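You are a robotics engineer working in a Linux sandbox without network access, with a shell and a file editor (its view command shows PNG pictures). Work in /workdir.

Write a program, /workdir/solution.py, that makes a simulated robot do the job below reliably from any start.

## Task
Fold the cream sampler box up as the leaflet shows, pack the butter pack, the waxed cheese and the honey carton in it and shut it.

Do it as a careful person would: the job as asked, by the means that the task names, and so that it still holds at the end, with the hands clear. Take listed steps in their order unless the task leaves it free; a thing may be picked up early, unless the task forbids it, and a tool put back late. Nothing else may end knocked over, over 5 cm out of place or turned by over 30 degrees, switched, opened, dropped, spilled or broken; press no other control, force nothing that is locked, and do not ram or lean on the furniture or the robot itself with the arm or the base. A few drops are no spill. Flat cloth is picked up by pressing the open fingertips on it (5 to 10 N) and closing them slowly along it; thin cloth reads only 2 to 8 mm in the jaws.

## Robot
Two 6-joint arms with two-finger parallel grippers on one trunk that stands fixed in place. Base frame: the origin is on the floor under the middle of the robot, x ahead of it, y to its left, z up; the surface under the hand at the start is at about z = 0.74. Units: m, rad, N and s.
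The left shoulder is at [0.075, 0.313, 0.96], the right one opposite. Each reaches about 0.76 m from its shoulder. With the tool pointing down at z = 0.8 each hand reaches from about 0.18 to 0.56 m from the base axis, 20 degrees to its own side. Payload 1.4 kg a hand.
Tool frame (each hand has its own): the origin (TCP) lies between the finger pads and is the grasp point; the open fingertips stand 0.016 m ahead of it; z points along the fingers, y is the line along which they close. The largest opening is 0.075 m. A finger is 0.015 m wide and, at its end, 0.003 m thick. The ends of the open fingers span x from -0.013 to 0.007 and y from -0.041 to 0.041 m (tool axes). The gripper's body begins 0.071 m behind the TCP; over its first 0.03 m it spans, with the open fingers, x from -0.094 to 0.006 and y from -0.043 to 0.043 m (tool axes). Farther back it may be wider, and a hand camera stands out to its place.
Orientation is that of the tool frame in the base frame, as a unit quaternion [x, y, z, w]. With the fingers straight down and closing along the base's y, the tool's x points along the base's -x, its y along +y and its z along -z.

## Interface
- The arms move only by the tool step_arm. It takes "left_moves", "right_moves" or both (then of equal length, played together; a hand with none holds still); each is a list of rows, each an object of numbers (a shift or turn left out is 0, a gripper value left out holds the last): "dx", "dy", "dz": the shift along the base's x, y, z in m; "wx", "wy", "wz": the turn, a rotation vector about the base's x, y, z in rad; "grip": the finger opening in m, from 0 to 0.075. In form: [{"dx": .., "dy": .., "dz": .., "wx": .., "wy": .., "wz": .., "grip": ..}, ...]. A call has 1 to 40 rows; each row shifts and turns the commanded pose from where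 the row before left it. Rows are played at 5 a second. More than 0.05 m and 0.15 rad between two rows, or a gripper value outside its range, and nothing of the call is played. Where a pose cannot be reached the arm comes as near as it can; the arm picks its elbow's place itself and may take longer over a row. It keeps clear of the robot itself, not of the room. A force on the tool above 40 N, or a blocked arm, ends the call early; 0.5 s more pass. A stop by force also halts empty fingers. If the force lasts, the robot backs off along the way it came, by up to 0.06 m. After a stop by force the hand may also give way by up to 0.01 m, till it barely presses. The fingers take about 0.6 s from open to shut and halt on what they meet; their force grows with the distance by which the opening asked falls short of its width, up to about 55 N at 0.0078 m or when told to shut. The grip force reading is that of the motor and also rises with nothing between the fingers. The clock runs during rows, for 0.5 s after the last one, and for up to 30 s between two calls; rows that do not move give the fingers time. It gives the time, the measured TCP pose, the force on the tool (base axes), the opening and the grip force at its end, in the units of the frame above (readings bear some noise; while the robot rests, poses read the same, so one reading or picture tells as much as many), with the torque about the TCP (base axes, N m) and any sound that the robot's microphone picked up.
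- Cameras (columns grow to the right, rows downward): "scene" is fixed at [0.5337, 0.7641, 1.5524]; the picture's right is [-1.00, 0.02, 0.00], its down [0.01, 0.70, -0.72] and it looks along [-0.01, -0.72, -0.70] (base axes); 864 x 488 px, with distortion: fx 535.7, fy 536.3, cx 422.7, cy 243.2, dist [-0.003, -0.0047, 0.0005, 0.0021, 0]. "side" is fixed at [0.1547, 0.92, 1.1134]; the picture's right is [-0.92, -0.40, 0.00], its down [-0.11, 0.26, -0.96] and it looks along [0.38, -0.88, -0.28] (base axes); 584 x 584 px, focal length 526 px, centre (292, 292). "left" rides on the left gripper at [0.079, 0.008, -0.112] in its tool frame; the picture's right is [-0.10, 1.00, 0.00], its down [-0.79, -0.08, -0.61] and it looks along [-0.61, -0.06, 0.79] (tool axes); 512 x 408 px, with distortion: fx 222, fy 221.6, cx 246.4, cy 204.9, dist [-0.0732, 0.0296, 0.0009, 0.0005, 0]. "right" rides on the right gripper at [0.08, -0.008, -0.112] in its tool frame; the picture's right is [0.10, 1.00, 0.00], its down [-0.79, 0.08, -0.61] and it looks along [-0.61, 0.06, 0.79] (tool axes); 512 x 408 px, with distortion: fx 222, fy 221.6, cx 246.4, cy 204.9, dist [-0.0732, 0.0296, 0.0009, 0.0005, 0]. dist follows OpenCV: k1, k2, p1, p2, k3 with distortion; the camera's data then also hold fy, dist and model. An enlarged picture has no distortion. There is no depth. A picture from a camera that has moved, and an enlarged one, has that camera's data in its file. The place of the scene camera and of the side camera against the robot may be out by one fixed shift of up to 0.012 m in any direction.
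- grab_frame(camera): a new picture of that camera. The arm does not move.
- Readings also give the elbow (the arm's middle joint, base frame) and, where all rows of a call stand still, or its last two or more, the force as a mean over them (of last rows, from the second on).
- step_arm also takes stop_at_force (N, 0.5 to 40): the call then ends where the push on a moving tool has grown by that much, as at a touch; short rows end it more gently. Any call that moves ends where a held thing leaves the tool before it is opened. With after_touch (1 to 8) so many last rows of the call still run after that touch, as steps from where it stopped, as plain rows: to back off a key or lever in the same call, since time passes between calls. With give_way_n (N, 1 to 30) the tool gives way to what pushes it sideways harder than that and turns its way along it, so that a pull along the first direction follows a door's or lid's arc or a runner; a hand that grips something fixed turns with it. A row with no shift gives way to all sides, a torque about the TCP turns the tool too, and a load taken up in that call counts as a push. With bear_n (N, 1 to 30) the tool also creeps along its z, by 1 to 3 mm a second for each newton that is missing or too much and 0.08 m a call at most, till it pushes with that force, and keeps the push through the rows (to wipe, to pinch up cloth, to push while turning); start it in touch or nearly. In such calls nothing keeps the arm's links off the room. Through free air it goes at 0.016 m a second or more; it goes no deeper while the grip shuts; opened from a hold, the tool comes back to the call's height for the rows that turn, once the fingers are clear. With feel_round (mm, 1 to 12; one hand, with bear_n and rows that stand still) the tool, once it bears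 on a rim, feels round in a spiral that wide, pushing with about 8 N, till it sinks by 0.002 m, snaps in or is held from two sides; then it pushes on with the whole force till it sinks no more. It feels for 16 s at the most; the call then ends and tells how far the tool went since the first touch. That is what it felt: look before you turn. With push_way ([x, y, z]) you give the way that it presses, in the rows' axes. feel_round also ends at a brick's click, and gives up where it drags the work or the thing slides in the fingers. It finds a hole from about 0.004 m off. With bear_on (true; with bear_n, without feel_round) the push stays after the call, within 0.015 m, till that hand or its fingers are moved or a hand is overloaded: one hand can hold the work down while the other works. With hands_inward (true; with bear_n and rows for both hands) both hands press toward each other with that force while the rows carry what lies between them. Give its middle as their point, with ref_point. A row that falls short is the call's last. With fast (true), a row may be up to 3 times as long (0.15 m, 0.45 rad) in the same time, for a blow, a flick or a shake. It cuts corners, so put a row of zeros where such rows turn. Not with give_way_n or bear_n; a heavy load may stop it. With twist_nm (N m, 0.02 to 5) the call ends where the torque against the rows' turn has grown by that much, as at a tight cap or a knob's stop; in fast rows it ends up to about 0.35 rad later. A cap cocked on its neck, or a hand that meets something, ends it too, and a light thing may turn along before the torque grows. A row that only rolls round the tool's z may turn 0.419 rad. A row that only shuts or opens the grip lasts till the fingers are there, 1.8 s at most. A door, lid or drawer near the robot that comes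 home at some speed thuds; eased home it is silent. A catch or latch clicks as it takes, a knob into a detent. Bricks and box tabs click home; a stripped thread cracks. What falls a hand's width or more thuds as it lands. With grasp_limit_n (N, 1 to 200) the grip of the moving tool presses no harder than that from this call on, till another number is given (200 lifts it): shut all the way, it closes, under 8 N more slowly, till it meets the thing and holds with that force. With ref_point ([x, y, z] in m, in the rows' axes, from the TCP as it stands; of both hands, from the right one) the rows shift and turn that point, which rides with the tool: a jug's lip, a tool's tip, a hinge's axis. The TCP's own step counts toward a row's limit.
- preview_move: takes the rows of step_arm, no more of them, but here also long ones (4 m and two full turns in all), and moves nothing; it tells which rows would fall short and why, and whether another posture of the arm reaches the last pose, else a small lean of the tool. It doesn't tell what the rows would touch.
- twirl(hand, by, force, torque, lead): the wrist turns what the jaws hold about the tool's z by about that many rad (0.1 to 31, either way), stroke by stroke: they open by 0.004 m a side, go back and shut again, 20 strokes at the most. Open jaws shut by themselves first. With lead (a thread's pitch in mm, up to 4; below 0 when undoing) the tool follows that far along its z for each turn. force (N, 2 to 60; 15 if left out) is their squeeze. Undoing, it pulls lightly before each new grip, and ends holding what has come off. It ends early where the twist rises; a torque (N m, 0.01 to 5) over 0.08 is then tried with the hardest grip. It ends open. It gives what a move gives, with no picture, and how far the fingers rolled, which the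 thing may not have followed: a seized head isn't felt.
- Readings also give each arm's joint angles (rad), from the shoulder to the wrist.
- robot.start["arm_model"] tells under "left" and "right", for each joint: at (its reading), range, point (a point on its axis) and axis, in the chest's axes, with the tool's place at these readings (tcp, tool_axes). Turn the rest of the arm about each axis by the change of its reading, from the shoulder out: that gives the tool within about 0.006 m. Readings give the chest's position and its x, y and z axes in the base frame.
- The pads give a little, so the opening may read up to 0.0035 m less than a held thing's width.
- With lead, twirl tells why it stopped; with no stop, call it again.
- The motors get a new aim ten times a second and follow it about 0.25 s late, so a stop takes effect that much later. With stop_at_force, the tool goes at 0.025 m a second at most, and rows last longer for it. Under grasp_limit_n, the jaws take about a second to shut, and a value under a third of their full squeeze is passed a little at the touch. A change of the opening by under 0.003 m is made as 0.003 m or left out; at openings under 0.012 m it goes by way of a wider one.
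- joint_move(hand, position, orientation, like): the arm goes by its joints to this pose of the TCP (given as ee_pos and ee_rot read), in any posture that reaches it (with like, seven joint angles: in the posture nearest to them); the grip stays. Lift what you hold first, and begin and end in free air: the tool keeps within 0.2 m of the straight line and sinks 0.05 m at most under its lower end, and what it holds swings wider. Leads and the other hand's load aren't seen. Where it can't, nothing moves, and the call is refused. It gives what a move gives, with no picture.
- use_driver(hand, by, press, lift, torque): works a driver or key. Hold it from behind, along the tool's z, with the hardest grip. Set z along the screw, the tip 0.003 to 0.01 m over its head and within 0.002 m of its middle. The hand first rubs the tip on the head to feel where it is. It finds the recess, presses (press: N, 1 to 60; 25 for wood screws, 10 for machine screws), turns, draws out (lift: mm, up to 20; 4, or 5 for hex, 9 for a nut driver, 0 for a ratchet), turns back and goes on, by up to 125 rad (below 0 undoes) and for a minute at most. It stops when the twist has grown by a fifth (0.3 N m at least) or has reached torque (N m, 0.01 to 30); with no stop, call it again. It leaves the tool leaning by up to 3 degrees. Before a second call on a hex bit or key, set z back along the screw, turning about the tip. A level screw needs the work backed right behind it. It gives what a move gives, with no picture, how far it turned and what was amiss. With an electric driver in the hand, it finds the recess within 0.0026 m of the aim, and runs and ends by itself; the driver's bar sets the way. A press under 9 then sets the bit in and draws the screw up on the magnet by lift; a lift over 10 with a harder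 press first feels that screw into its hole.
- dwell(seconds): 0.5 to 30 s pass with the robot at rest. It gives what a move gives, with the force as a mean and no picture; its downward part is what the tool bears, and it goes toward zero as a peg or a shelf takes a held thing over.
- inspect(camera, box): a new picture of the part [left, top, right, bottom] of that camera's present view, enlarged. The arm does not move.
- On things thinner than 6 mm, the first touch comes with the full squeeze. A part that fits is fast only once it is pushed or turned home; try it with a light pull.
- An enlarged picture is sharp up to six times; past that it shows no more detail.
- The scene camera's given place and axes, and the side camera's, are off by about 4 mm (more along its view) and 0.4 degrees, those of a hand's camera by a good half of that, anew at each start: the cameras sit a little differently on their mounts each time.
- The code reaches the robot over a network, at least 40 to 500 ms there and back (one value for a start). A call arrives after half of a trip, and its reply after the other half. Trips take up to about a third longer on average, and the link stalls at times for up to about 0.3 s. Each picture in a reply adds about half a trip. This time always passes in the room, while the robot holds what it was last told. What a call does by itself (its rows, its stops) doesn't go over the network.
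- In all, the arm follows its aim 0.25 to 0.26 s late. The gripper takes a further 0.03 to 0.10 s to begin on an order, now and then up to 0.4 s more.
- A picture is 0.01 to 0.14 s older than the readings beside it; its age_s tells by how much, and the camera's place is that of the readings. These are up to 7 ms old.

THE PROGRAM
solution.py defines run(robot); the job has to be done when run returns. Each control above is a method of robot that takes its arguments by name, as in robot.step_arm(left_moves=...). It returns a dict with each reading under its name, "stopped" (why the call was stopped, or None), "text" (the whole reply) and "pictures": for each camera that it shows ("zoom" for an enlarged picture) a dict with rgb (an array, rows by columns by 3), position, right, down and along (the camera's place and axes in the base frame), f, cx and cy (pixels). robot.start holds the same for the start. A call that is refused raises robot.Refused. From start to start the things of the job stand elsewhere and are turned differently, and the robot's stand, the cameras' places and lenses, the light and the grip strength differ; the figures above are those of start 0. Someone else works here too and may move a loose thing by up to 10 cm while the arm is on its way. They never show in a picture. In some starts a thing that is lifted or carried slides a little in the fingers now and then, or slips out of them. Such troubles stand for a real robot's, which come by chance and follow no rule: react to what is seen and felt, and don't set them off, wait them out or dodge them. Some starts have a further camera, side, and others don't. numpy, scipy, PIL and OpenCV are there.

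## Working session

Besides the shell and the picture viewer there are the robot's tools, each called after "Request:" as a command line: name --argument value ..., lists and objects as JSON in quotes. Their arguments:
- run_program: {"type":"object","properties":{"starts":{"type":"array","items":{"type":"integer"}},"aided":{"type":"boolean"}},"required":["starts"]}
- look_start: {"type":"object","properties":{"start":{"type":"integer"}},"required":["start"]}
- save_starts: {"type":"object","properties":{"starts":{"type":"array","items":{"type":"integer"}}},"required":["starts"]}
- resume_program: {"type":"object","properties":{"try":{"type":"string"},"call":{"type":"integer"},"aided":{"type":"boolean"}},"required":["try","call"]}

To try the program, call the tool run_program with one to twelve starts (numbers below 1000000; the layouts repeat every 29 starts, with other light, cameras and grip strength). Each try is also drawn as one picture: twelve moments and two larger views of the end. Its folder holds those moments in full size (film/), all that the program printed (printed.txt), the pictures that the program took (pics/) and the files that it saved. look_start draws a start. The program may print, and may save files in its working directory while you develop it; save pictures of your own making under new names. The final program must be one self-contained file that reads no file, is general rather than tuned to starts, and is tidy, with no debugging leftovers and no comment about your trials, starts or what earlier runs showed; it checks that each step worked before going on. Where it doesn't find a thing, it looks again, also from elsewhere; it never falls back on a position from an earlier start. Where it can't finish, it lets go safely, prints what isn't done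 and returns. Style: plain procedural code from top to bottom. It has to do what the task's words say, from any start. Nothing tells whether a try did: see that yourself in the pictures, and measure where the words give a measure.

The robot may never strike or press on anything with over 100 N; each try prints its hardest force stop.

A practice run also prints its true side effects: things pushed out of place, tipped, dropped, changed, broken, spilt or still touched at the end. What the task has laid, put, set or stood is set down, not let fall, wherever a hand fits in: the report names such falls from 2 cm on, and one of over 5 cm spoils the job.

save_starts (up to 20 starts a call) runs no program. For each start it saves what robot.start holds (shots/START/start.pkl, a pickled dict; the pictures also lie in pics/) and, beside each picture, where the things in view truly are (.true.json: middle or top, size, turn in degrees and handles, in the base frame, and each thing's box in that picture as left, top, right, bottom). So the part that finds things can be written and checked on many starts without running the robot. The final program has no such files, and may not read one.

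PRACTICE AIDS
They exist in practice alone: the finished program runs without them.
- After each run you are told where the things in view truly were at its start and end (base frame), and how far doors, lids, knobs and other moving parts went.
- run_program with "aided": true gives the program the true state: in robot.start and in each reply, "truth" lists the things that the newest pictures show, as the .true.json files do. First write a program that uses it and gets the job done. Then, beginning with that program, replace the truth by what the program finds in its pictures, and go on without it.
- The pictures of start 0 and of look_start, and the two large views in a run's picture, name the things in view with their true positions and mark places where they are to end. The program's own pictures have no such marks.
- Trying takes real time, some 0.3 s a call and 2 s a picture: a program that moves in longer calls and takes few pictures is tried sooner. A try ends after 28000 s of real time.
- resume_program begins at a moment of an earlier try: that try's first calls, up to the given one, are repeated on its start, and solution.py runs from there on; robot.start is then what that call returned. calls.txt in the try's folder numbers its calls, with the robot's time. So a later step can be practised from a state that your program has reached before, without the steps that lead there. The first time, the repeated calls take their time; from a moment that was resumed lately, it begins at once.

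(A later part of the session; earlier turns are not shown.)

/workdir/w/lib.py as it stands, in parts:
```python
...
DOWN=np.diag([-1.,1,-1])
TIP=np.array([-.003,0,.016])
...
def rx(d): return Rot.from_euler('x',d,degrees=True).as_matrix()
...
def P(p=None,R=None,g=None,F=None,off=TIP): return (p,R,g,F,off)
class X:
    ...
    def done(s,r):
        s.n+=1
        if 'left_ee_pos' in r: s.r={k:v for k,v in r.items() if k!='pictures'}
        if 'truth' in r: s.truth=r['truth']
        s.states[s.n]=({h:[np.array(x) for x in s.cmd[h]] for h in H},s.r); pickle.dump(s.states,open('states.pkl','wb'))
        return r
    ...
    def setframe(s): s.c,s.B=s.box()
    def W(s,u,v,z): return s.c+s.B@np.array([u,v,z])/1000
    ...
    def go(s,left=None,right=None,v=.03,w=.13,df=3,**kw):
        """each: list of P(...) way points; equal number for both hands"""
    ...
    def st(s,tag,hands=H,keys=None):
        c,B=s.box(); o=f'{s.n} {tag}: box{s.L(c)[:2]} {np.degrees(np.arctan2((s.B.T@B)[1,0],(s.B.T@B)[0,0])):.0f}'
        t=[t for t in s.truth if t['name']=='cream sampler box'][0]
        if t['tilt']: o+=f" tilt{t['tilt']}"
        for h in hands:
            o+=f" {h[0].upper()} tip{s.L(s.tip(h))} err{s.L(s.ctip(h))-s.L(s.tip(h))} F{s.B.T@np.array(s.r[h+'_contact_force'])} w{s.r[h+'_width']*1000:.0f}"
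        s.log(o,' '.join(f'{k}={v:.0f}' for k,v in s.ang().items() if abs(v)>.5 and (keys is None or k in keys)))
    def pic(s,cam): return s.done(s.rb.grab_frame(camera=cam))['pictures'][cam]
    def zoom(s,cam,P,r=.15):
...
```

```bash
cd /workdir; ls; cat w/lib.py; cat solution.py; cat w/show.py
```

```text
pics
runs
shots
solution.py
start0
w
import numpy as np, pickle, os, glob, cv2
from scipy.spatial.transform import Rotation as Rot
np.set_printoptions(precision=1,suppress=True,linewidth=220)
H=('left','right')
DOWN=np.diag([-1.,1,-1])
TIP=np.array([-.003,0,.016])
def rz(d): return Rot.from_euler('z',d,degrees=True).as_matrix()
def rx(d): return Rot.from_euler('x',d,degrees=True).as_matrix()
def ry(d): return Rot.from_euler('y',d,degrees=True).as_matrix()
SH={'right side':'Rs','left side':'Ls','right front ear':'Rfe','left front ear':'Lfe','right back ear':'Rbe','left back ear':'Lbe','front wall':'fw','wall top':'wt','inner wall':'iw','back wall':'bw','lid':'lid','right lid wing':'Rw','left lid wing':'Lw','lid flap':'fl'}
KP=np.array([80,80,80,10,10,10.]); JJ=[0,1,3,4,5,6]
AM=pickle.load(open('/workdir/shots/0/start.pkl','rb'))['arm_model']
ARM={h:dict(p=np.array(AM[h]['point'])[JJ]+[0,0,.96],a=np.array(AM[h]['axis'])[JJ],q=np.array(AM[h]['at'])[JJ],lim=np.array(AM[h]['range'])[JJ],tcp=np.array(AM[h]['tcp'])+[0,0,.96],R=Rot.from_matrix(np.array(AM[h]['tool_axes']).T).as_matrix()) for h in H}
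def fk(h,q):
    m=ARM[h]; R=np.eye(3); t=np.zeros(3); pts=[]; ax=[]
    for p,a,r in zip(m['p'],m['a'],Rot.from_rotvec(m['a']*(q-m['q'])[:,None]).as_matrix()):
        pts.append(R@p+t); ax.append(R@a); t=t+R@(p-r@p); R=R@r
    T=R@m['tcp']+t; ax=np.array(ax)
    return T,R@m['R'],np.vstack([np.cross(ax,T-np.array(pts)).T,ax.T])
def ik(h,p,R,q=None):
    if q is None: q=np.array([np.arctan2(p[1]-(.3 if h=='left' else -.3),p[0]-.06)*(-1 if h=='left' else 1),.4,1.45,1.,1.57,0.])
    lim=ARM[h]['lim']; w=np.array([1,1,1,.2,.2,.2])
    for i in range(60):
        T,Rq,Jm=fk(h,q); e=np.r_[p-T,Rot.from_matrix(R@Rq.T).as_rotvec()]*w
        if np.linalg.norm(e)<1e-5: break
        Jm=Jm*w[:,None]; d=np.linalg.solve(Jm.T@Jm+1e-5*np.eye(6),Jm.T@e); q=np.clip(q+d/max(1,abs(d).max()/.3),lim[:,0],lim[:,1])
    return q,np.linalg.norm(e)
def P(p=None,R=None,g=None,F=None,off=TIP): return (p,R,g,F,off)
class X:
    def __init__(s,robot,state=None):
        s.rb=robot; s.r=robot.start; s.n=0; s.f=open('log.txt','w'); s.states={}
        s.cmd={h:[np.array(s.r[h+'_ee_pos']),Rot.from_quat(s.r[h+'_ee_rot']).as_matrix(),s.r[h+'_width'],np.array(s.r[h+'_ee_pos']),Rot.from_quat(s.r[h+'_ee_rot']).as_matrix(),np.zeros(3),np.array(s.r[h+'_joint angles'])[JJ]] for h in H} if 'left_ee_pos' in s.r else None
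        s.truth=s.r.get('truth')
        if state:
            s.n=state[1]; s.cmd,s.r=pickle.load(open(glob.glob(f'/workdir/runs/{state[0]:03d}_*/states.pkl')[0],'rb'))[state[1]]
            s.truth=s.r.get('truth')
    def log(s,*a): print(*a,file=s.f,flush=True)
    def done(s,r):
        s.n+=1
        if 'left_ee_pos' in r: s.r={k:v for k,v in r.items() if k!='pictures'}
        if 'truth' in r: s.truth=r['truth']
        s.states[s.n]=({h:[np.array(x) for x in s.cmd[h]] for h in H},s.r); pickle.dump(s.states,open('states.pkl','wb'))
        return r
    def pose(s,h): return np.array(s.r[h+'_ee_pos']),Rot.from_quat(s.r[h+'_ee_rot']).as_matrix()
    def tip(s,h,off=TIP): p,R=s.pose(h); return p+R@off
    def ctip(s,h,off=TIP): return s.cmd[h][3]+s.cmd[h][4]@off
    def box(s):
        t=[t for t in s.truth if t['name']=='cream sampler box'][0]
        return np.array([t['centre'][0],t['centre'][1],.74]),rz(t['yaw']+90)
    def ang(s): return {SH[t['name'][18:]]:t['now'] for t in s.truth if 'now' in t}
    def setframe(s): s.c,s.B=s.box()
    def W(s,u,v,z): return s.c+s.B@np.array([u,v,z])/1000
    def L(s,p): return s.B.T@(p-s.c)*1000
    def go(s,left=None,right=None,v=.03,w=.13,df=3,**kw):
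        """each: list of P(...) way points; equal number for both hands"""
        W={h:(x if isinstance(x,list) else [x]) for h,x in zip(H,(left,right)) if x is not None}
        rows={h:[] for h in W}; poses={h:[] for h in W}
        cur={h:list(s.cmd[h]) for h in W}   # cmd p,R,g, wanted p,R,F,q
        for k in range(max(len(x) for x in W.values())):
            n=1; seg={}
            for h in W:
                wp=W[h][k] if k<len(W[h]) else P()
                p,R,g,F,off=wp
                g0,p0,R0,F0=cur[h][2:6]; R=R0 if R is None else R; g=g0 if g is None else g; F=F0 if F is None else np.array(F,float)
                t0=p0+R0@off; p=t0 if p is None else p
                rv=Rot.from_matrix(R@R0.T).as_rotvec(); seg[h]=(t0,p,R0,rv,g0,g,F0,F,off)
                n=max(n,int(np.ceil(np.linalg.norm(p-t0)/v)),int(np.ceil(np.linalg.norm(rv)/w)),int(np.ceil(np.linalg.norm(F-F0)/df)))
            for h in W:
                t0,p,R0,rv,g0,g,F0,F,off=seg[h]
                for i in range(1,n+1):
                    R=Rot.from_rotvec(rv*i/n).as_matrix()@R0; pw=t0+(p-t0)*i/n-R@off; f=F0+(F-F0)*i/n
                    q,e=ik(h,pw,R,cur[h][6])
                    if e>.002: s.log('  UNREACH',h,round(e,3),s.L(pw+R@off),q)
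                    pc,Rc=pw,R
                    if f.any():
                        _,_,Jm=fk(h,q); pc,Rc,_=fk(h,q+Jm.T@np.r_[f,np.cross(R@off,f)]/KP)
                    d=pc-cur[h][0]; r=Rot.from_matrix(Rc@cur[h][1].T).as_rotvec(); gg=float(g0+(g-g0)*i/n)
                    if np.linalg.norm(d)<5e-5 and np.linalg.norm(r)<3e-4: pc,Rc=cur[h][:2]; d=r=np.zeros(3)
                    rows[h].append(dict(dx=float(d[0]),dy=float(d[1]),dz=float(d[2]),wx=float(r[0]),wy=float(r[1]),wz=float(r[2]),grip=min(max(gg,0),.075)))
                    cur[h]=[pc,Rc,gg,pw,R,f,q]; poses[h].append(cur[h])
        N=len(next(iter(rows.values())))
        for a in range(0,N,40):
            r=s.rb.step_arm(**{h+'_moves':rows[h][a:a+40] for h in rows},**kw)
            for h in rows: s.cmd[h]=list(poses[h][min(a+40,N)-1])
            if r['stopped']:
                s.log('  STOP',r['stopped'])
                for h in rows:
                    p=np.array(r[h+'_ee_pos']); Q=np.array([x[0] for x in poses[h]]); i=np.argmin(np.linalg.norm(Q-p,axis=1))
                    d=np.array([rows[h][i][k] for k in ('dx','dy','dz')]); d/=np.linalg.norm(d)+1e-9
                    c=list(poses[h][i]); sh=d*((p-Q[i])@d); c[0]=c[0]+sh; c[3]=c[3]+sh; s.cmd[h]=c
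            for k in r:
                if 'sound' in k or 'short' in k or 'reach' in k or 'hear' in k: s.log('  *',k,r[k])
            s.done(r)
            if r['stopped']: break
        return r
    def st(s,tag,hands=H,keys=None):
        c,B=s.box(); o=f'{s.n} {tag}: box{s.L(c)[:2]} {np.degrees(np.arctan2((s.B.T@B)[1,0],(s.B.T@B)[0,0])):.0f}'
        t=[t for t in s.truth if t['name']=='cream sampler box'][0]
        if t['tilt']: o+=f" tilt{t['tilt']}"
        for h in hands:
            o+=f" {h[0].upper()} tip{s.L(s.tip(h))} err{s.L(s.ctip(h))-s.L(s.tip(h))} F{s.B.T@np.array(s.r[h+'_contact_force'])} w{s.r[h+'_width']*1000:.0f}"
        s.log(o,' '.join(f'{k}={v:.0f}' for k,v in s.ang().items() if abs(v)>.5 and (keys is None or k in keys)))
    def pic(s,cam): return s.done(s.rb.grab_frame(camera=cam))['pictures'][cam]
    def zoom(s,cam,P,r=.15):
        c=s.rb.start['pictures'][cam] if cam in s.rb.start.get('pictures',{}) and 'dist' in s.rb.start['pictures'].get('left',{}) else None
        if c is None:
            st=glob.glob(os.getcwd())[0].split('start')[1].split('_')[0]
            c=pickle.load(open(f'/workdir/shots/{st}/start.pkl','rb'))['pictures'][cam]
        d=P-c['position']; z=d@c['along']; x=c['f']*(d@c['right'])/z+c['cx']; y=c['f']*(d@c['down'])/z+c['cy']; k=c['f']*r/z
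        h,w=c['rgb'].shape[:2]; ky=k*h/w
        return s.done(s.rb.inspect(camera=cam,box=[int(max(x-k,0)),int(max(y-ky,0)),int(min(x+k,w)),int(min(y+ky,h))]))['pictures']['zoom']
import sys; sys.path.insert(0,'/workdir/w')
from lib import *
def cs(a): return np.cos(np.radians(a)),np.sin(np.radians(a))
def run(robot):
    x=X(robot,(15,16)); x.setframe(); W=x.W; B=x.B
    RR=B@rx(50)@DOWN; g=.07; off=TIP+[0,-g/2,0]
    x.go(right=[P(W(0,-170,30)),P(W(0,-170,10),RR,g,off=off)])
    x.go(right=[P(W(0,-165,0),F=[0,0,-3],off=off),P(W(0,-142,0),F=B@[0,6,-3],off=off)],v=.005); x.log(x.L(x.tip('right',off)),x.ang()['Rs'])
    x.pic('right')
    a0=5
    for top in (45,70,90,105,120,135,150):
        w=[]
        for a in np.linspace(a0,top,8):
            c,s=cs(a); w.append(P(W(0,-98-42*c,42*s),F=B@([0,4*s,4*c] if a>40 else [0,5,3]),off=off))
        x.go(right=w,v=.008); F=-B.T@x.r['right_contact_force']; x.log(top,x.ang()['Rs'],x.L(x.tip('right',off)),F)
        a1=x.ang()['Rs']
        w=[]
        for a in np.linspace(top,max(top-50,8),5):
            c,s=cs(a); w.append(P(W(0,-98-42*c,42*s),F=[0,0,0],off=off))
        x.go(right=w,v=.01); x.log('   rest',x.ang()['Rs'],a1-x.ang()['Rs']); a0=max(top-50,8)
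    x.done(robot.dwell(seconds=20)); x.st('wait',[])
    x.zoom('side',W(0,-60,20),.15)
import sys,glob,cv2,numpy as np,os
d=sorted(glob.glob('/workdir/runs/*'))[-1] if len(sys.argv)<2 or sys.argv[1]=='-' else glob.glob(f'/workdir/runs/{int(sys.argv[1]):03d}_*')[0]
print(d)
if os.path.exists(d+'/log.txt'): print(open(d+'/log.txt').read())
fs=[f for f in sorted(glob.glob(d+'/pics/*.png')) if not os.path.basename(f).startswith('000')]
if len(sys.argv)>2: fs=[f for f in fs if int(os.path.basename(f).split('_')[0]) in map(int,sys.argv[2:])]
if os.path.exists('/workdir/w/a.png'): os.remove('/workdir/w/a.png')
if fs:
    Hh=400 if len(fs)<=6 else 300; rows=[[]]; Wd=1600
    for f in fs:
        im=cv2.imread(f); im=cv2.resize(im,(int(im.shape[1]*Hh/im.shape[0]),Hh),interpolation=cv2.INTER_AREA); cv2.putText(im,os.path.basename(f)[:-4],(3,15),0,.5,(0,255,0),2)
        if sum(i.shape[1] for i in rows[-1])+im.shape[1]>Wd: rows.append([])
        rows[-1].append(im)
    rows=[np.hstack(r) for r in rows]; Wd=max(r.shape[1] for r in rows)
    cv2.imwrite('/workdir/w/a.png',np.vstack([np.pad(r,((0,0),(0,Wd-r.shape[1]),(0,0))) for r in rows]))
```

View /workdir/start0/pics/000_scene.png

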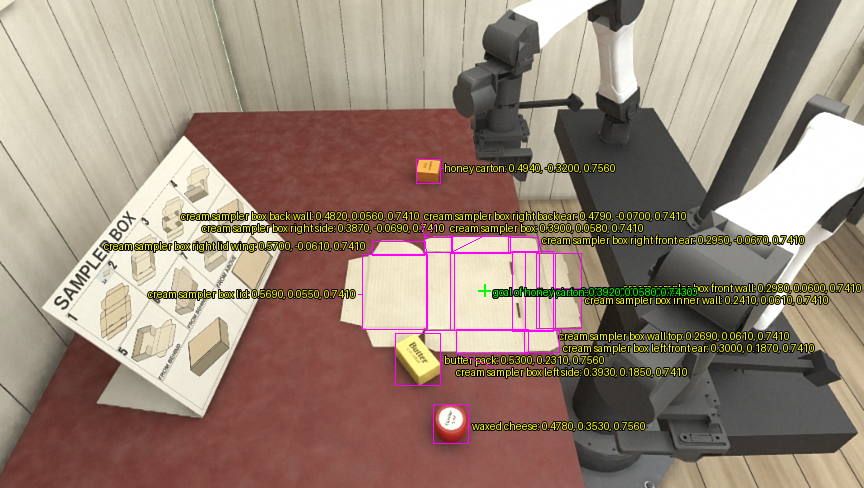

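```bash
cd /workdir; ls pics runs w; cat runs/016*/log.txt; ls runs/016*/ runs/016*/film runs/001*/pics runs/002*/pics; nproc; free -g
```

```text
pics:

runs:
002_start0
003_start0
004_start0
005_start0
006_start0
007_start0
008_start0
009_start0
010_start0
011_start0
012_start0
013_start0
014_start0
015_start0
016_start0

w:
__pycache__
a.png
fitk.py
geo.py
kin.py
lib.py
rect.py
s0.png
s1.png
show.py
[  -0.5 -136.6    1.8] 11.7
45 37.9 [   0.4 -125.2   28.5] [-5.   1.2  6.8]
   rest 16.3 21.599999999999998
70 51.5 [  -2.5 -117.5   30.6] [0.  5.3 2.7]
   rest 25.1 26.4
90 85.4 [ -0.3 -98.6  38.2] [2.6 3.7 1.2]
   rest 43.0 42.400000000000006
105 105.2 [ -1.2 -84.9  42.1] [ 1.9  4.8 -3.8]
   rest 54.5 50.7
120 119.7 [ -0.9 -75.9  37.3] [ 0.4  3.5 -3.4]
   rest 66.7 53.0
135 134.4 [ -1.5 -66.8  32.3] [ 1.5  2.8 -2.9]
   rest 82.2 52.2
150 138.7 [ -1.2 -63.3  30.8] [ 2.4  4.9 -7.4]
   rest 100.9 37.79999999999998
34 wait: box[-1.  1.] -1 Rs=99 Ls=1 Rfe=-1 Rbe=-1
runs/002_start0/pics:
000_left.json
000_left.png
000_right.json
000_right.png
000_scene.json
000_scene.png
000_side.json
000_side.png
001_zoom.json
001_zoom.png
002_zoom.json
002_zoom.png
003_zoom.json
003_zoom.png
004_zoom.json
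004_zoom.png
005_zoom.json
005_zoom.png
006_zoom.json
006_zoom.png
007_zoom.json
007_zoom.png
008_zoom.json
008_zoom.png
009_zoom.json
009_zoom.png
010_zoom.json
010_zoom.png
011_zoom.json
011_zoom.png

runs/016_start0/:
calls.txt
film
film.png
log.txt
pics
printed.txt
solution.py
states.pkl

runs/016_start0/film:
00_0s.png
01_7s.png
02_14s.png
03_19s.png
04_26s.png
05_31s.png
06_38s.png
07_44s.png
08_50s.png
09_56s.png
10_81s.png
11_81s.png
2
               total        used        free      shared  buff/cache   available
Mem:               3           0           3           0           0           3
Swap:              0           0           0ls: cannot access 'runs/001*/pics': No such file or directory
```

```bash
cd /workdir; python3 w/show.py 2 >/dev/null; cat runs/002*/solution.py | head -40
```

```text
import numpy as np, cv2, pickle
def run(robot):
    print(robot.start.keys())
    print(robot.start['text'])
    print(robot.start.get('truth'))
    print(robot.start['arm_model'])
    for cam,box in [('scene',[40,130,290,420]),('scene',[90,140,230,260]),('scene',[40,230,180,350]),('scene',[140,200,280,320]),('scene',[100,280,240,400]),('scene',[330,220,600,360]),('side',[0,180,200,380]),('side',[0,190,100,290]),('side',[80,180,180,280]),('side',[0,260,120,380]),('side',[200,290,470,420])]:
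        r=robot.inspect(camera=cam,box=box)
        print({k:(v.shape if hasattr(v,'shape') else v) for k,v in r['pictures']['zoom'].items()})
    print(r.keys()); print(r['text'])
```

View /workdir/w/a.png

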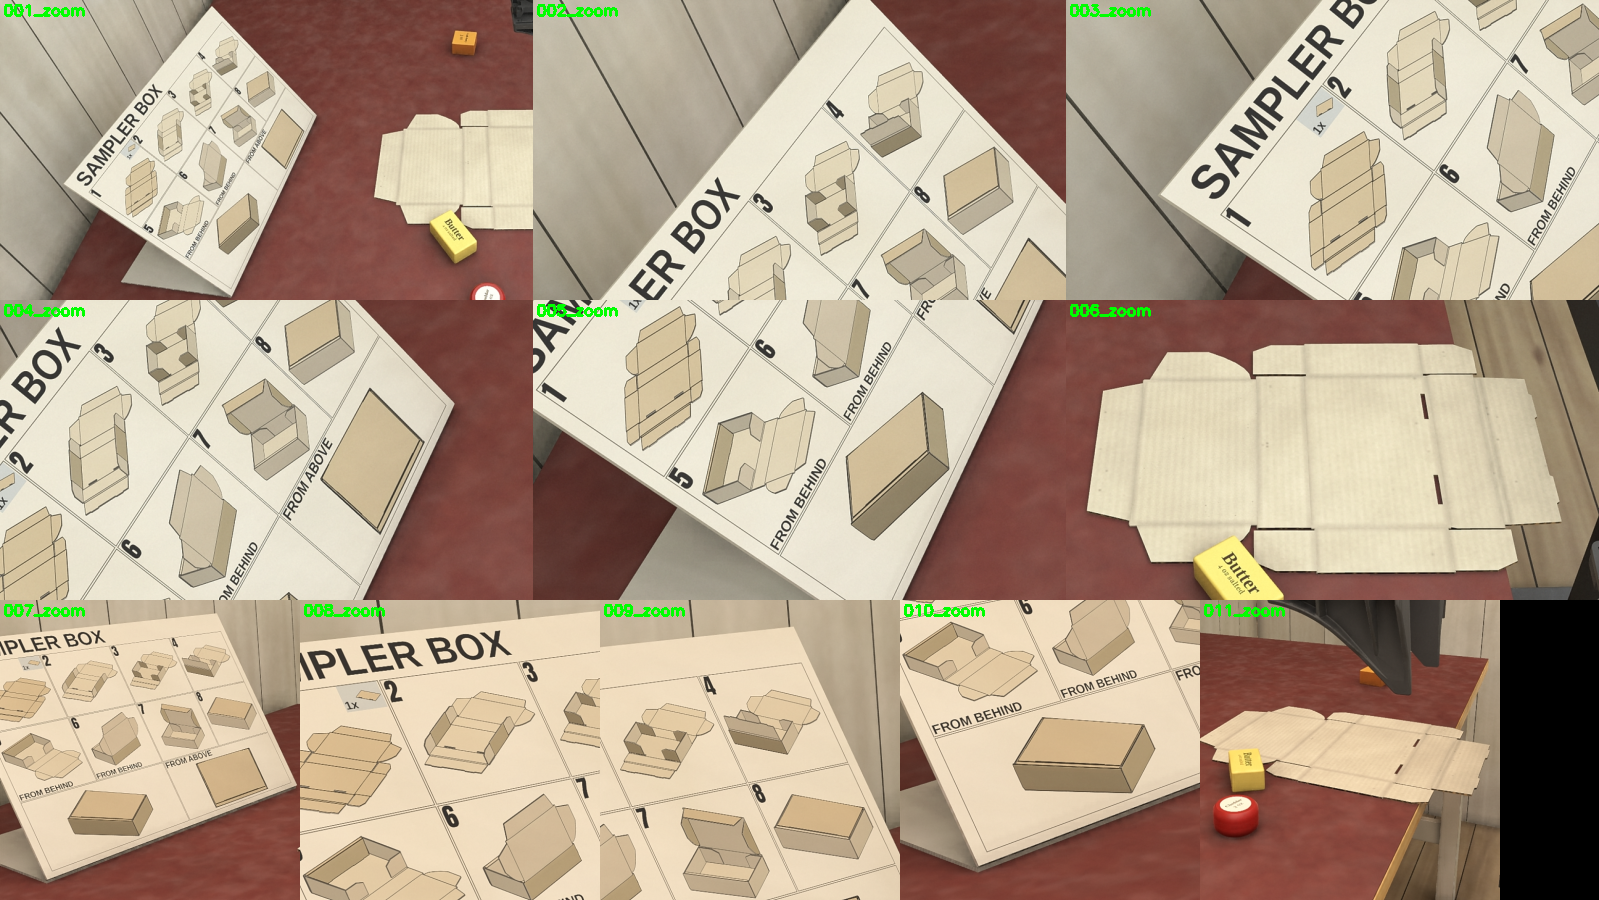

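```bash
cd /workdir; cat runs/016*/calls.txt | tail -22 | cut -c1-150; cat > solution.py <<'E'
import sys; sys.path.insert(0,'/workdir/w')
from lib import *
def cs(a): return np.cos(np.radians(a)),np.sin(np.radians(a))
def run(robot):
    x=X(robot,(16,32)); x.setframe(); W=x.W; B=x.B
    g=.07; off=TIP+[0,-g/2,0]
    x.st('start')
    def arc(a0,a1,T,r=42,R=None):
        w=[]
        for a in np.linspace(a0,a1,int(abs(a1-a0)/10)+2):
            c,s=cs(a); w.append(P(W(0,-98-r*c,r*s),R,F=B@[0,T*s,T*c],off=off))
        x.go(right=w,v=.01)
    arc(100,35,0); x.st('rest',['right'])
    x.done(robot.dwell(seconds=20)); x.st('wait',[])
    arc(35,130,4); x.st('130',['right'])
    x.done(robot.dwell(seconds=30)); x.st('held',['right'])
    arc(130,35,0); x.st('rest',['right'])
    arc(35,120,4)
    x.go(right=P(None,B@rx(10)@DOWN,off=off))
    arc(120,150,5); x.st('150',['right'])
    arc(150,170,8); x.st('170',['right'])
    x.zoom('side',W(0,-60,20),.15); x.pic('left')
    arc(170,175,15); x.st('175',['right'])
    arc(170,120,0)
    x.go(right=P(None,B@rx(50)@DOWN,off=off))
    arc(120,35,0); x.st('rest',['right'])
    x.done(robot.dwell(seconds=20)); x.st('wait',[])
E
```

```text
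14 24.0 s grab_frame
15 25.8 s step_arm
16 27.6 s step_arm
17 28.8 s step_arm
18 31.0 s step_arm
19 31.0 s grab_frame
20 33.8 s step_arm
21 35.5 s step_arm
22 37.9 s step_arm
23 39.7 s step_arm
24 42.1 s step_arm
25 43.9 s step_arm
26 46.3 s step_arm
27 48.1 s step_arm
28 50.4 s step_arm
29 52.2 s step_arm
30 54.6 s step_arm
31 56.4 s step_arm
32 58.8 s step_arm
33 60.5 s step_arm
34 81.1 s dwell
35 81.2 s inspect
```

Request:
resume_program --try "016_start0" --call 32 --aided true

```text
start 0: the program ran to its end; ended at 156 s after 16 calls; force stops 0; side effects: sampler is still touched; picture: runs/017_start0/film.png
truly, at the start (base frame, m): cream sampler box middle [0.39, 0.058, 0.741], turned -91.0 degrees; butter pack middle [0.53, 0.231, 0.756], turned 123.0 degrees; cream sampler box inside top [0.392, 0.058, 0.743], turned -91.0 degrees; waxed cheese middle [0.478, 0.353, 0.756], turned -108.0 degrees; honey carton middle [0.494, -0.32, 0.756], turned 81.0 degrees; cream sampler box right front ear middle [0.295, -0.067, 0.741], turned to -0.0 degrees (shut 90.0, open 0.0); cream sampler box right side middle [0.387, -0.069, 0.741], turned to 0.0 degrees (shut 90.0, open 0.0); cream sampler box front wall middle [0.298, 0.06, 0.741], turned to -0.0 degrees (shut 90.0, open 0.0); cream sampler box wall top middle [0.269, 0.061, 0.741], turned to -0.0 degrees (shut 90.0, open 0.0); cream sampler box right back ear middle [0.479, -0.07, 0.741], turned to 0.0 degrees (shut 90.0, open 0.0); cream sampler box inner wall middle [0.241, 0.061, 0.741], turned to -0.0 degrees (shut 90.0, open 0.0); cream sampler box back wall middle [0.482, 0.056, 0.741], turned to -0.0 degrees (shut 90.0, open 0.0); cream sampler box right lid wing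 middle [0.57, -0.061, 0.741], turned to 0.0 degrees (shut 90.0, open 0.0); cream sampler box left front ear middle [0.3, 0.187, 0.741], turned to -0.0 degrees (shut 90.0, open 0.0); cream sampler box left side middle [0.393, 0.185, 0.741], turned to 0.0 degrees (shut 90.0, open 0.0); cream sampler box lid middle [0.569, 0.055, 0.741], turned to -0.0 degrees (shut 90.0, open 0.0)
truly, at the end (base frame, m): cream sampler box middle [0.389, 0.06, 0.741], turned -92.0 degrees; butter pack middle [0.53, 0.231, 0.756], turned 123.0 degrees; cream sampler box inside top [0.391, 0.06, 0.743], turned -92.0 degrees; waxed cheese middle [0.478, 0.353, 0.756], turned -108.0 degrees; honey carton middle [0.494, -0.32, 0.756], turned 81.0 degrees; cream sampler box right side middle [0.386, -0.042, 0.767], turned to 89.5 degrees (shut 90.0, open 0.0); cream sampler box left side middle [0.392, 0.187, 0.742], turned to 1.1 degrees (shut 90.0, open 0.0); cream sampler box right front ear middle [0.299, -0.057, 0.767], turned to -37.1 degrees (shut 90.0, open 0.0); cream sampler box right back ear middle [0.472, -0.061, 0.767], turned to -37.1 degrees (shut 90.0, open 0.0); cream sampler box left back ear middle [0.484, 0.184, 0.742], turned to 0.0 degrees (shut 90.0, open 0.0); cream sampler box left front ear middle [0.3, 0.189, 0.742], turned to 0.0 degrees (shut 90.0, open 0.0); cream sampler box back wall middle [0.481, 0.057, 0.741], turned to 0.1 degrees (shut 90.0, open 0.0); cream sampler box front wall middle [0.297, 0.062, 0.742], turned to 0.0 degrees (shut 90.0, open 0.0); cream sampler box wall top middle [0.268, 0.063, 0.742], turned to -0.0 degrees (shut 90.0, open 0.0); cream sampler box inner wall middle [0.24, 0.064, 0.742], turned to -0.0 degrees (shut 90.0,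 open 0.0); cream sampler box left lid wing middle [0.574, 0.171, 0.742], turned to 0.4 degrees (shut 90.0, open 0.0)
truly, parts that move: cream sampler box right front ear turns from 90 (shut) to 0 (open) degrees: -0 at the start, -73.6 to -0 on the way, -37.1 at the end; cream sampler box right side turns from 90 (shut) to 0 (open) degrees: 0 at the start, 0 to 160.2 on the way, 89.5 at the end; cream sampler box front wall turns from 90 (shut) to 0 (open) degrees: -0 at the start, -0 to 0.1 on the way, 0 at the end; cream sampler box wall top turns from 90 (shut) to 0 (open) degrees: -0 at the start, -0 to -0 on the way, -0 at the end; cream sampler box right back ear turns from 90 (shut) to 0 (open) degrees: 0 at the start, -73.6 to 0 on the way, -37.1 at the end; cream sampler box inner wall turns from 90 (shut) to 0 (open) degrees: -0 at the start, -0 to -0 on the way, -0 at the end; cream sampler box back wall turns from 90 (shut) to 0 (open) degrees: -0 at the start, -0 to 0.3 on the way, 0.1 at the end; cream sampler box right lid wing turns from 90 (shut) to 0 (open) degrees: 0 at the start, 0 to 0 on the way, -0 at the end
```

```bash
cd /workdir; python3 w/show.py
```

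```text
/workdir/runs/017_start0
32 start: box[0. 0.] 0 L tip[ 2.3 53.3  3. ] err[-2.1 -5.3 -0. ] F[-0.4 -1.3 15.6] w0 R tip[  0.9 -42.3  58. ] err[  0.8   2.2 -10.2] F[-2.3 -5.   7.4] w70 Rs=139 Ls=1 Rfe=-7 Rbe=-7
33 rest: box[0. 0.] 0 R tip[   1.  -109.2   52.5] err[-1.4 -0.7 -1.6] F[ 0.5 -0.5  1.2] w70 Rs=74 Ls=1 Rfe=-1 Rbe=-1
34 wait: box[0. 0.] 0 Rs=74 Ls=1 Rfe=-1 Rbe=-1
35 130: box[0. 0.] 0 R tip[ -0.9 -44.8  62.1] err[ 0.5 -3.7 -3.2] F[-1.4 -2.   3.4] w70 Rs=133 Ls=1 Rfe=-1 Rbe=-1
36 held: box[0. 0.] 0 R tip[ -0.9 -44.4  61.9] err[ 0.5 -4.1 -3. ] F[-0.7 -1.   3. ] w70 Rs=134 Ls=1 Rfe=-1 Rbe=-1
37 rest: box[0. 0.] 0 R tip[  -0.1 -108.1   51.8] err[-0.3 -1.8 -0.9] F[-2.3 -0.1  1.5] w70 Rs=78 Ls=1 Rfe=-1 Rbe=-1
40 150: box[0. 0.] 0 R tip[ -1.8 -26.4  38.7] err[  1.8  -0.8 -11.7] F[2.2 0.5 7.1] w70 Rs=140 Ls=1 Rfe=-9 Rbe=-9
41 170: box[0. 0.] 0 R tip[ -2.  -23.9  32.6] err[  2.    1.7 -19.2] F[-2.2 -3.7 14.8] w70 Rs=146 Ls=1 Rfe=-25 Rbe=-25
44 175: box[0. 0.] 0 R tip[ -2.4 -19.6  22.9] err[  2.4  -2.1 -13.2] F[-0.1 -2.2 17.7] w70 Rs=160 Ls=1 Rfe=-74 Rbe=-74
47 rest: box[0. 0.] 0 R tip[   1.1 -107.9   51.7] err[-1.1 -2.  -0.8] F[-0.1  0.1  1.3] w70 Rs=90 Ls=1 Rfe=-37 Rbe=-37
48 wait: box[0. 0.] 0 Rs=90 Ls=1 Rfe=-37 Rbe=-37
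```

```bash
cd /workdir
cat w/rect.py; python3 - <<'E'
import json,glob
t=json.load(open('/workdir/shots/0/pics/000_scene.true.json'))
print(type(t)); print(json.dumps(t)[:1500])
E
```

```text
import json,cv2,numpy as np,sys
def proj(cam,P):
    d=P-np.array(cam['position']); z=d@np.array(cam['along']); x=d@np.array(cam['right'])/z; y=d@np.array(cam['down'])/z
    if 'dist' in cam:
        k1,k2,p1,p2,k3=cam['dist']; r2=x*x+y*y; s=1+k1*r2+k2*r2*r2+k3*r2**3
        x,y=x*s+2*p1*x*y+p2*(r2+2*x*x), y*s+p1*(r2+2*y*y)+2*p2*x*y
    return np.stack([cam['f']*x+cam['cx'],cam.get('fy',cam['f'])*y+cam['cy']],-1)
cam=json.load(open('runs/002_start0/pics/006_zoom.json')); im=cv2.imread('runs/002_start0/pics/006_zoom.png')
a=np.radians(-1.1); S=3
u,v=np.meshgrid(np.arange(-200*S,310*S)/S/1000,np.arange(170*S,-170*S,-1)/S/1000)
P=np.stack([.39+u*np.cos(a)-v*np.sin(a),.058+u*np.sin(a)+v*np.cos(a),0*u+.743],-1)
m=proj(cam,P).astype(np.float32)
o=cv2.remap(im,m[...,0],m[...,1],cv2.INTER_CUBIC)
for x in range(-200,310,20):
    cv2.line(o,((x+200)*S,0),((x+200)*S,2000),(255,120,0),1); cv2.putText(o,str(x),((x+200)*S+2,12),0,.45,(255,255,255))
for y in range(-160,170,20):
    cv2.line(o,(0,(170-y)*S),(2000,(170-y)*S),(255,120,0),1); cv2.putText(o,str(y),(2,(170-y)*S-2),0,.45,(255,255,255))
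cv2.imwrite('w/a.png',o)
<class 'dict'>
{"time_s": 0.0, "things": [{"name": "cream sampler box", "centre": [0.39, 0.058, 0.741], "size": [0.203, 0.133, 0.003], "yaw": -91.0, "tilt": 0, "foot_top_z": [0.74, 0.743], "box": [450, 252, 525, 330]}, {"name": "butter pack", "centre": [0.53, 0.231, 0.756], "size": [0.08, 0.046, 0.032], "yaw": 123.0, "tilt": 0, "foot_top_z": [0.74, 0.772], "box": [395, 333, 440, 385]}, {"name": "cream sampler box inside", "top": [0.392, 0.058, 0.743], "size": [0.176, 0.096], "yaw": -91.0}, {"name": "waxed cheese", "centre": [0.478, 0.353, 0.756], "size": [0.056, 0.053, 0.032], "yaw": -108.0, "tilt": 0, "foot_top_z": [0.74, 0.772], "box": [433, 404, 468, 443]}, {"name": "honey carton", "centre": [0.494, -0.32, 0.756], "size": [0.054, 0.054, 0.032], "yaw": 81.0, "tilt": 0, "foot_top_z": [0.74, 0.772], "box": [416, 159, 440, 183]}, {"name": "cream sampler box right front ear", "centre": [0.295, -0.067, 0.741], "handles": [[0.272, -0.062, 0.741]], "moves": "turns", "axis": [0.02, 1.0, 0.0], "pivot": [0.324, -0.068, 0.741], "now": -0.0, "shut_open": [90.0, 0.0], "box": [508, 237, 538, 252]}, {"name": "cream sampler box right side", "centre": [0.387, -0.069, 0.741], "moves": "turns", "axis": [-1.0, 0.02, 0.0], "pivot": [0.388, -0.043, 0.741], "now": 0.0, "shut_open": [90.0, 0.0], "box": [451, 236, 510, 253]}, {"name": "cream sampler box front wall", "centre": [0.298, 0.06, 0.741], "moves": "turns", "axis": [0.02, 1.0, 0.0], "pivot": [0.323, 0.06, 0.741], "now": -0.0, "shut_open": [90.0, 0.0], "bo
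```

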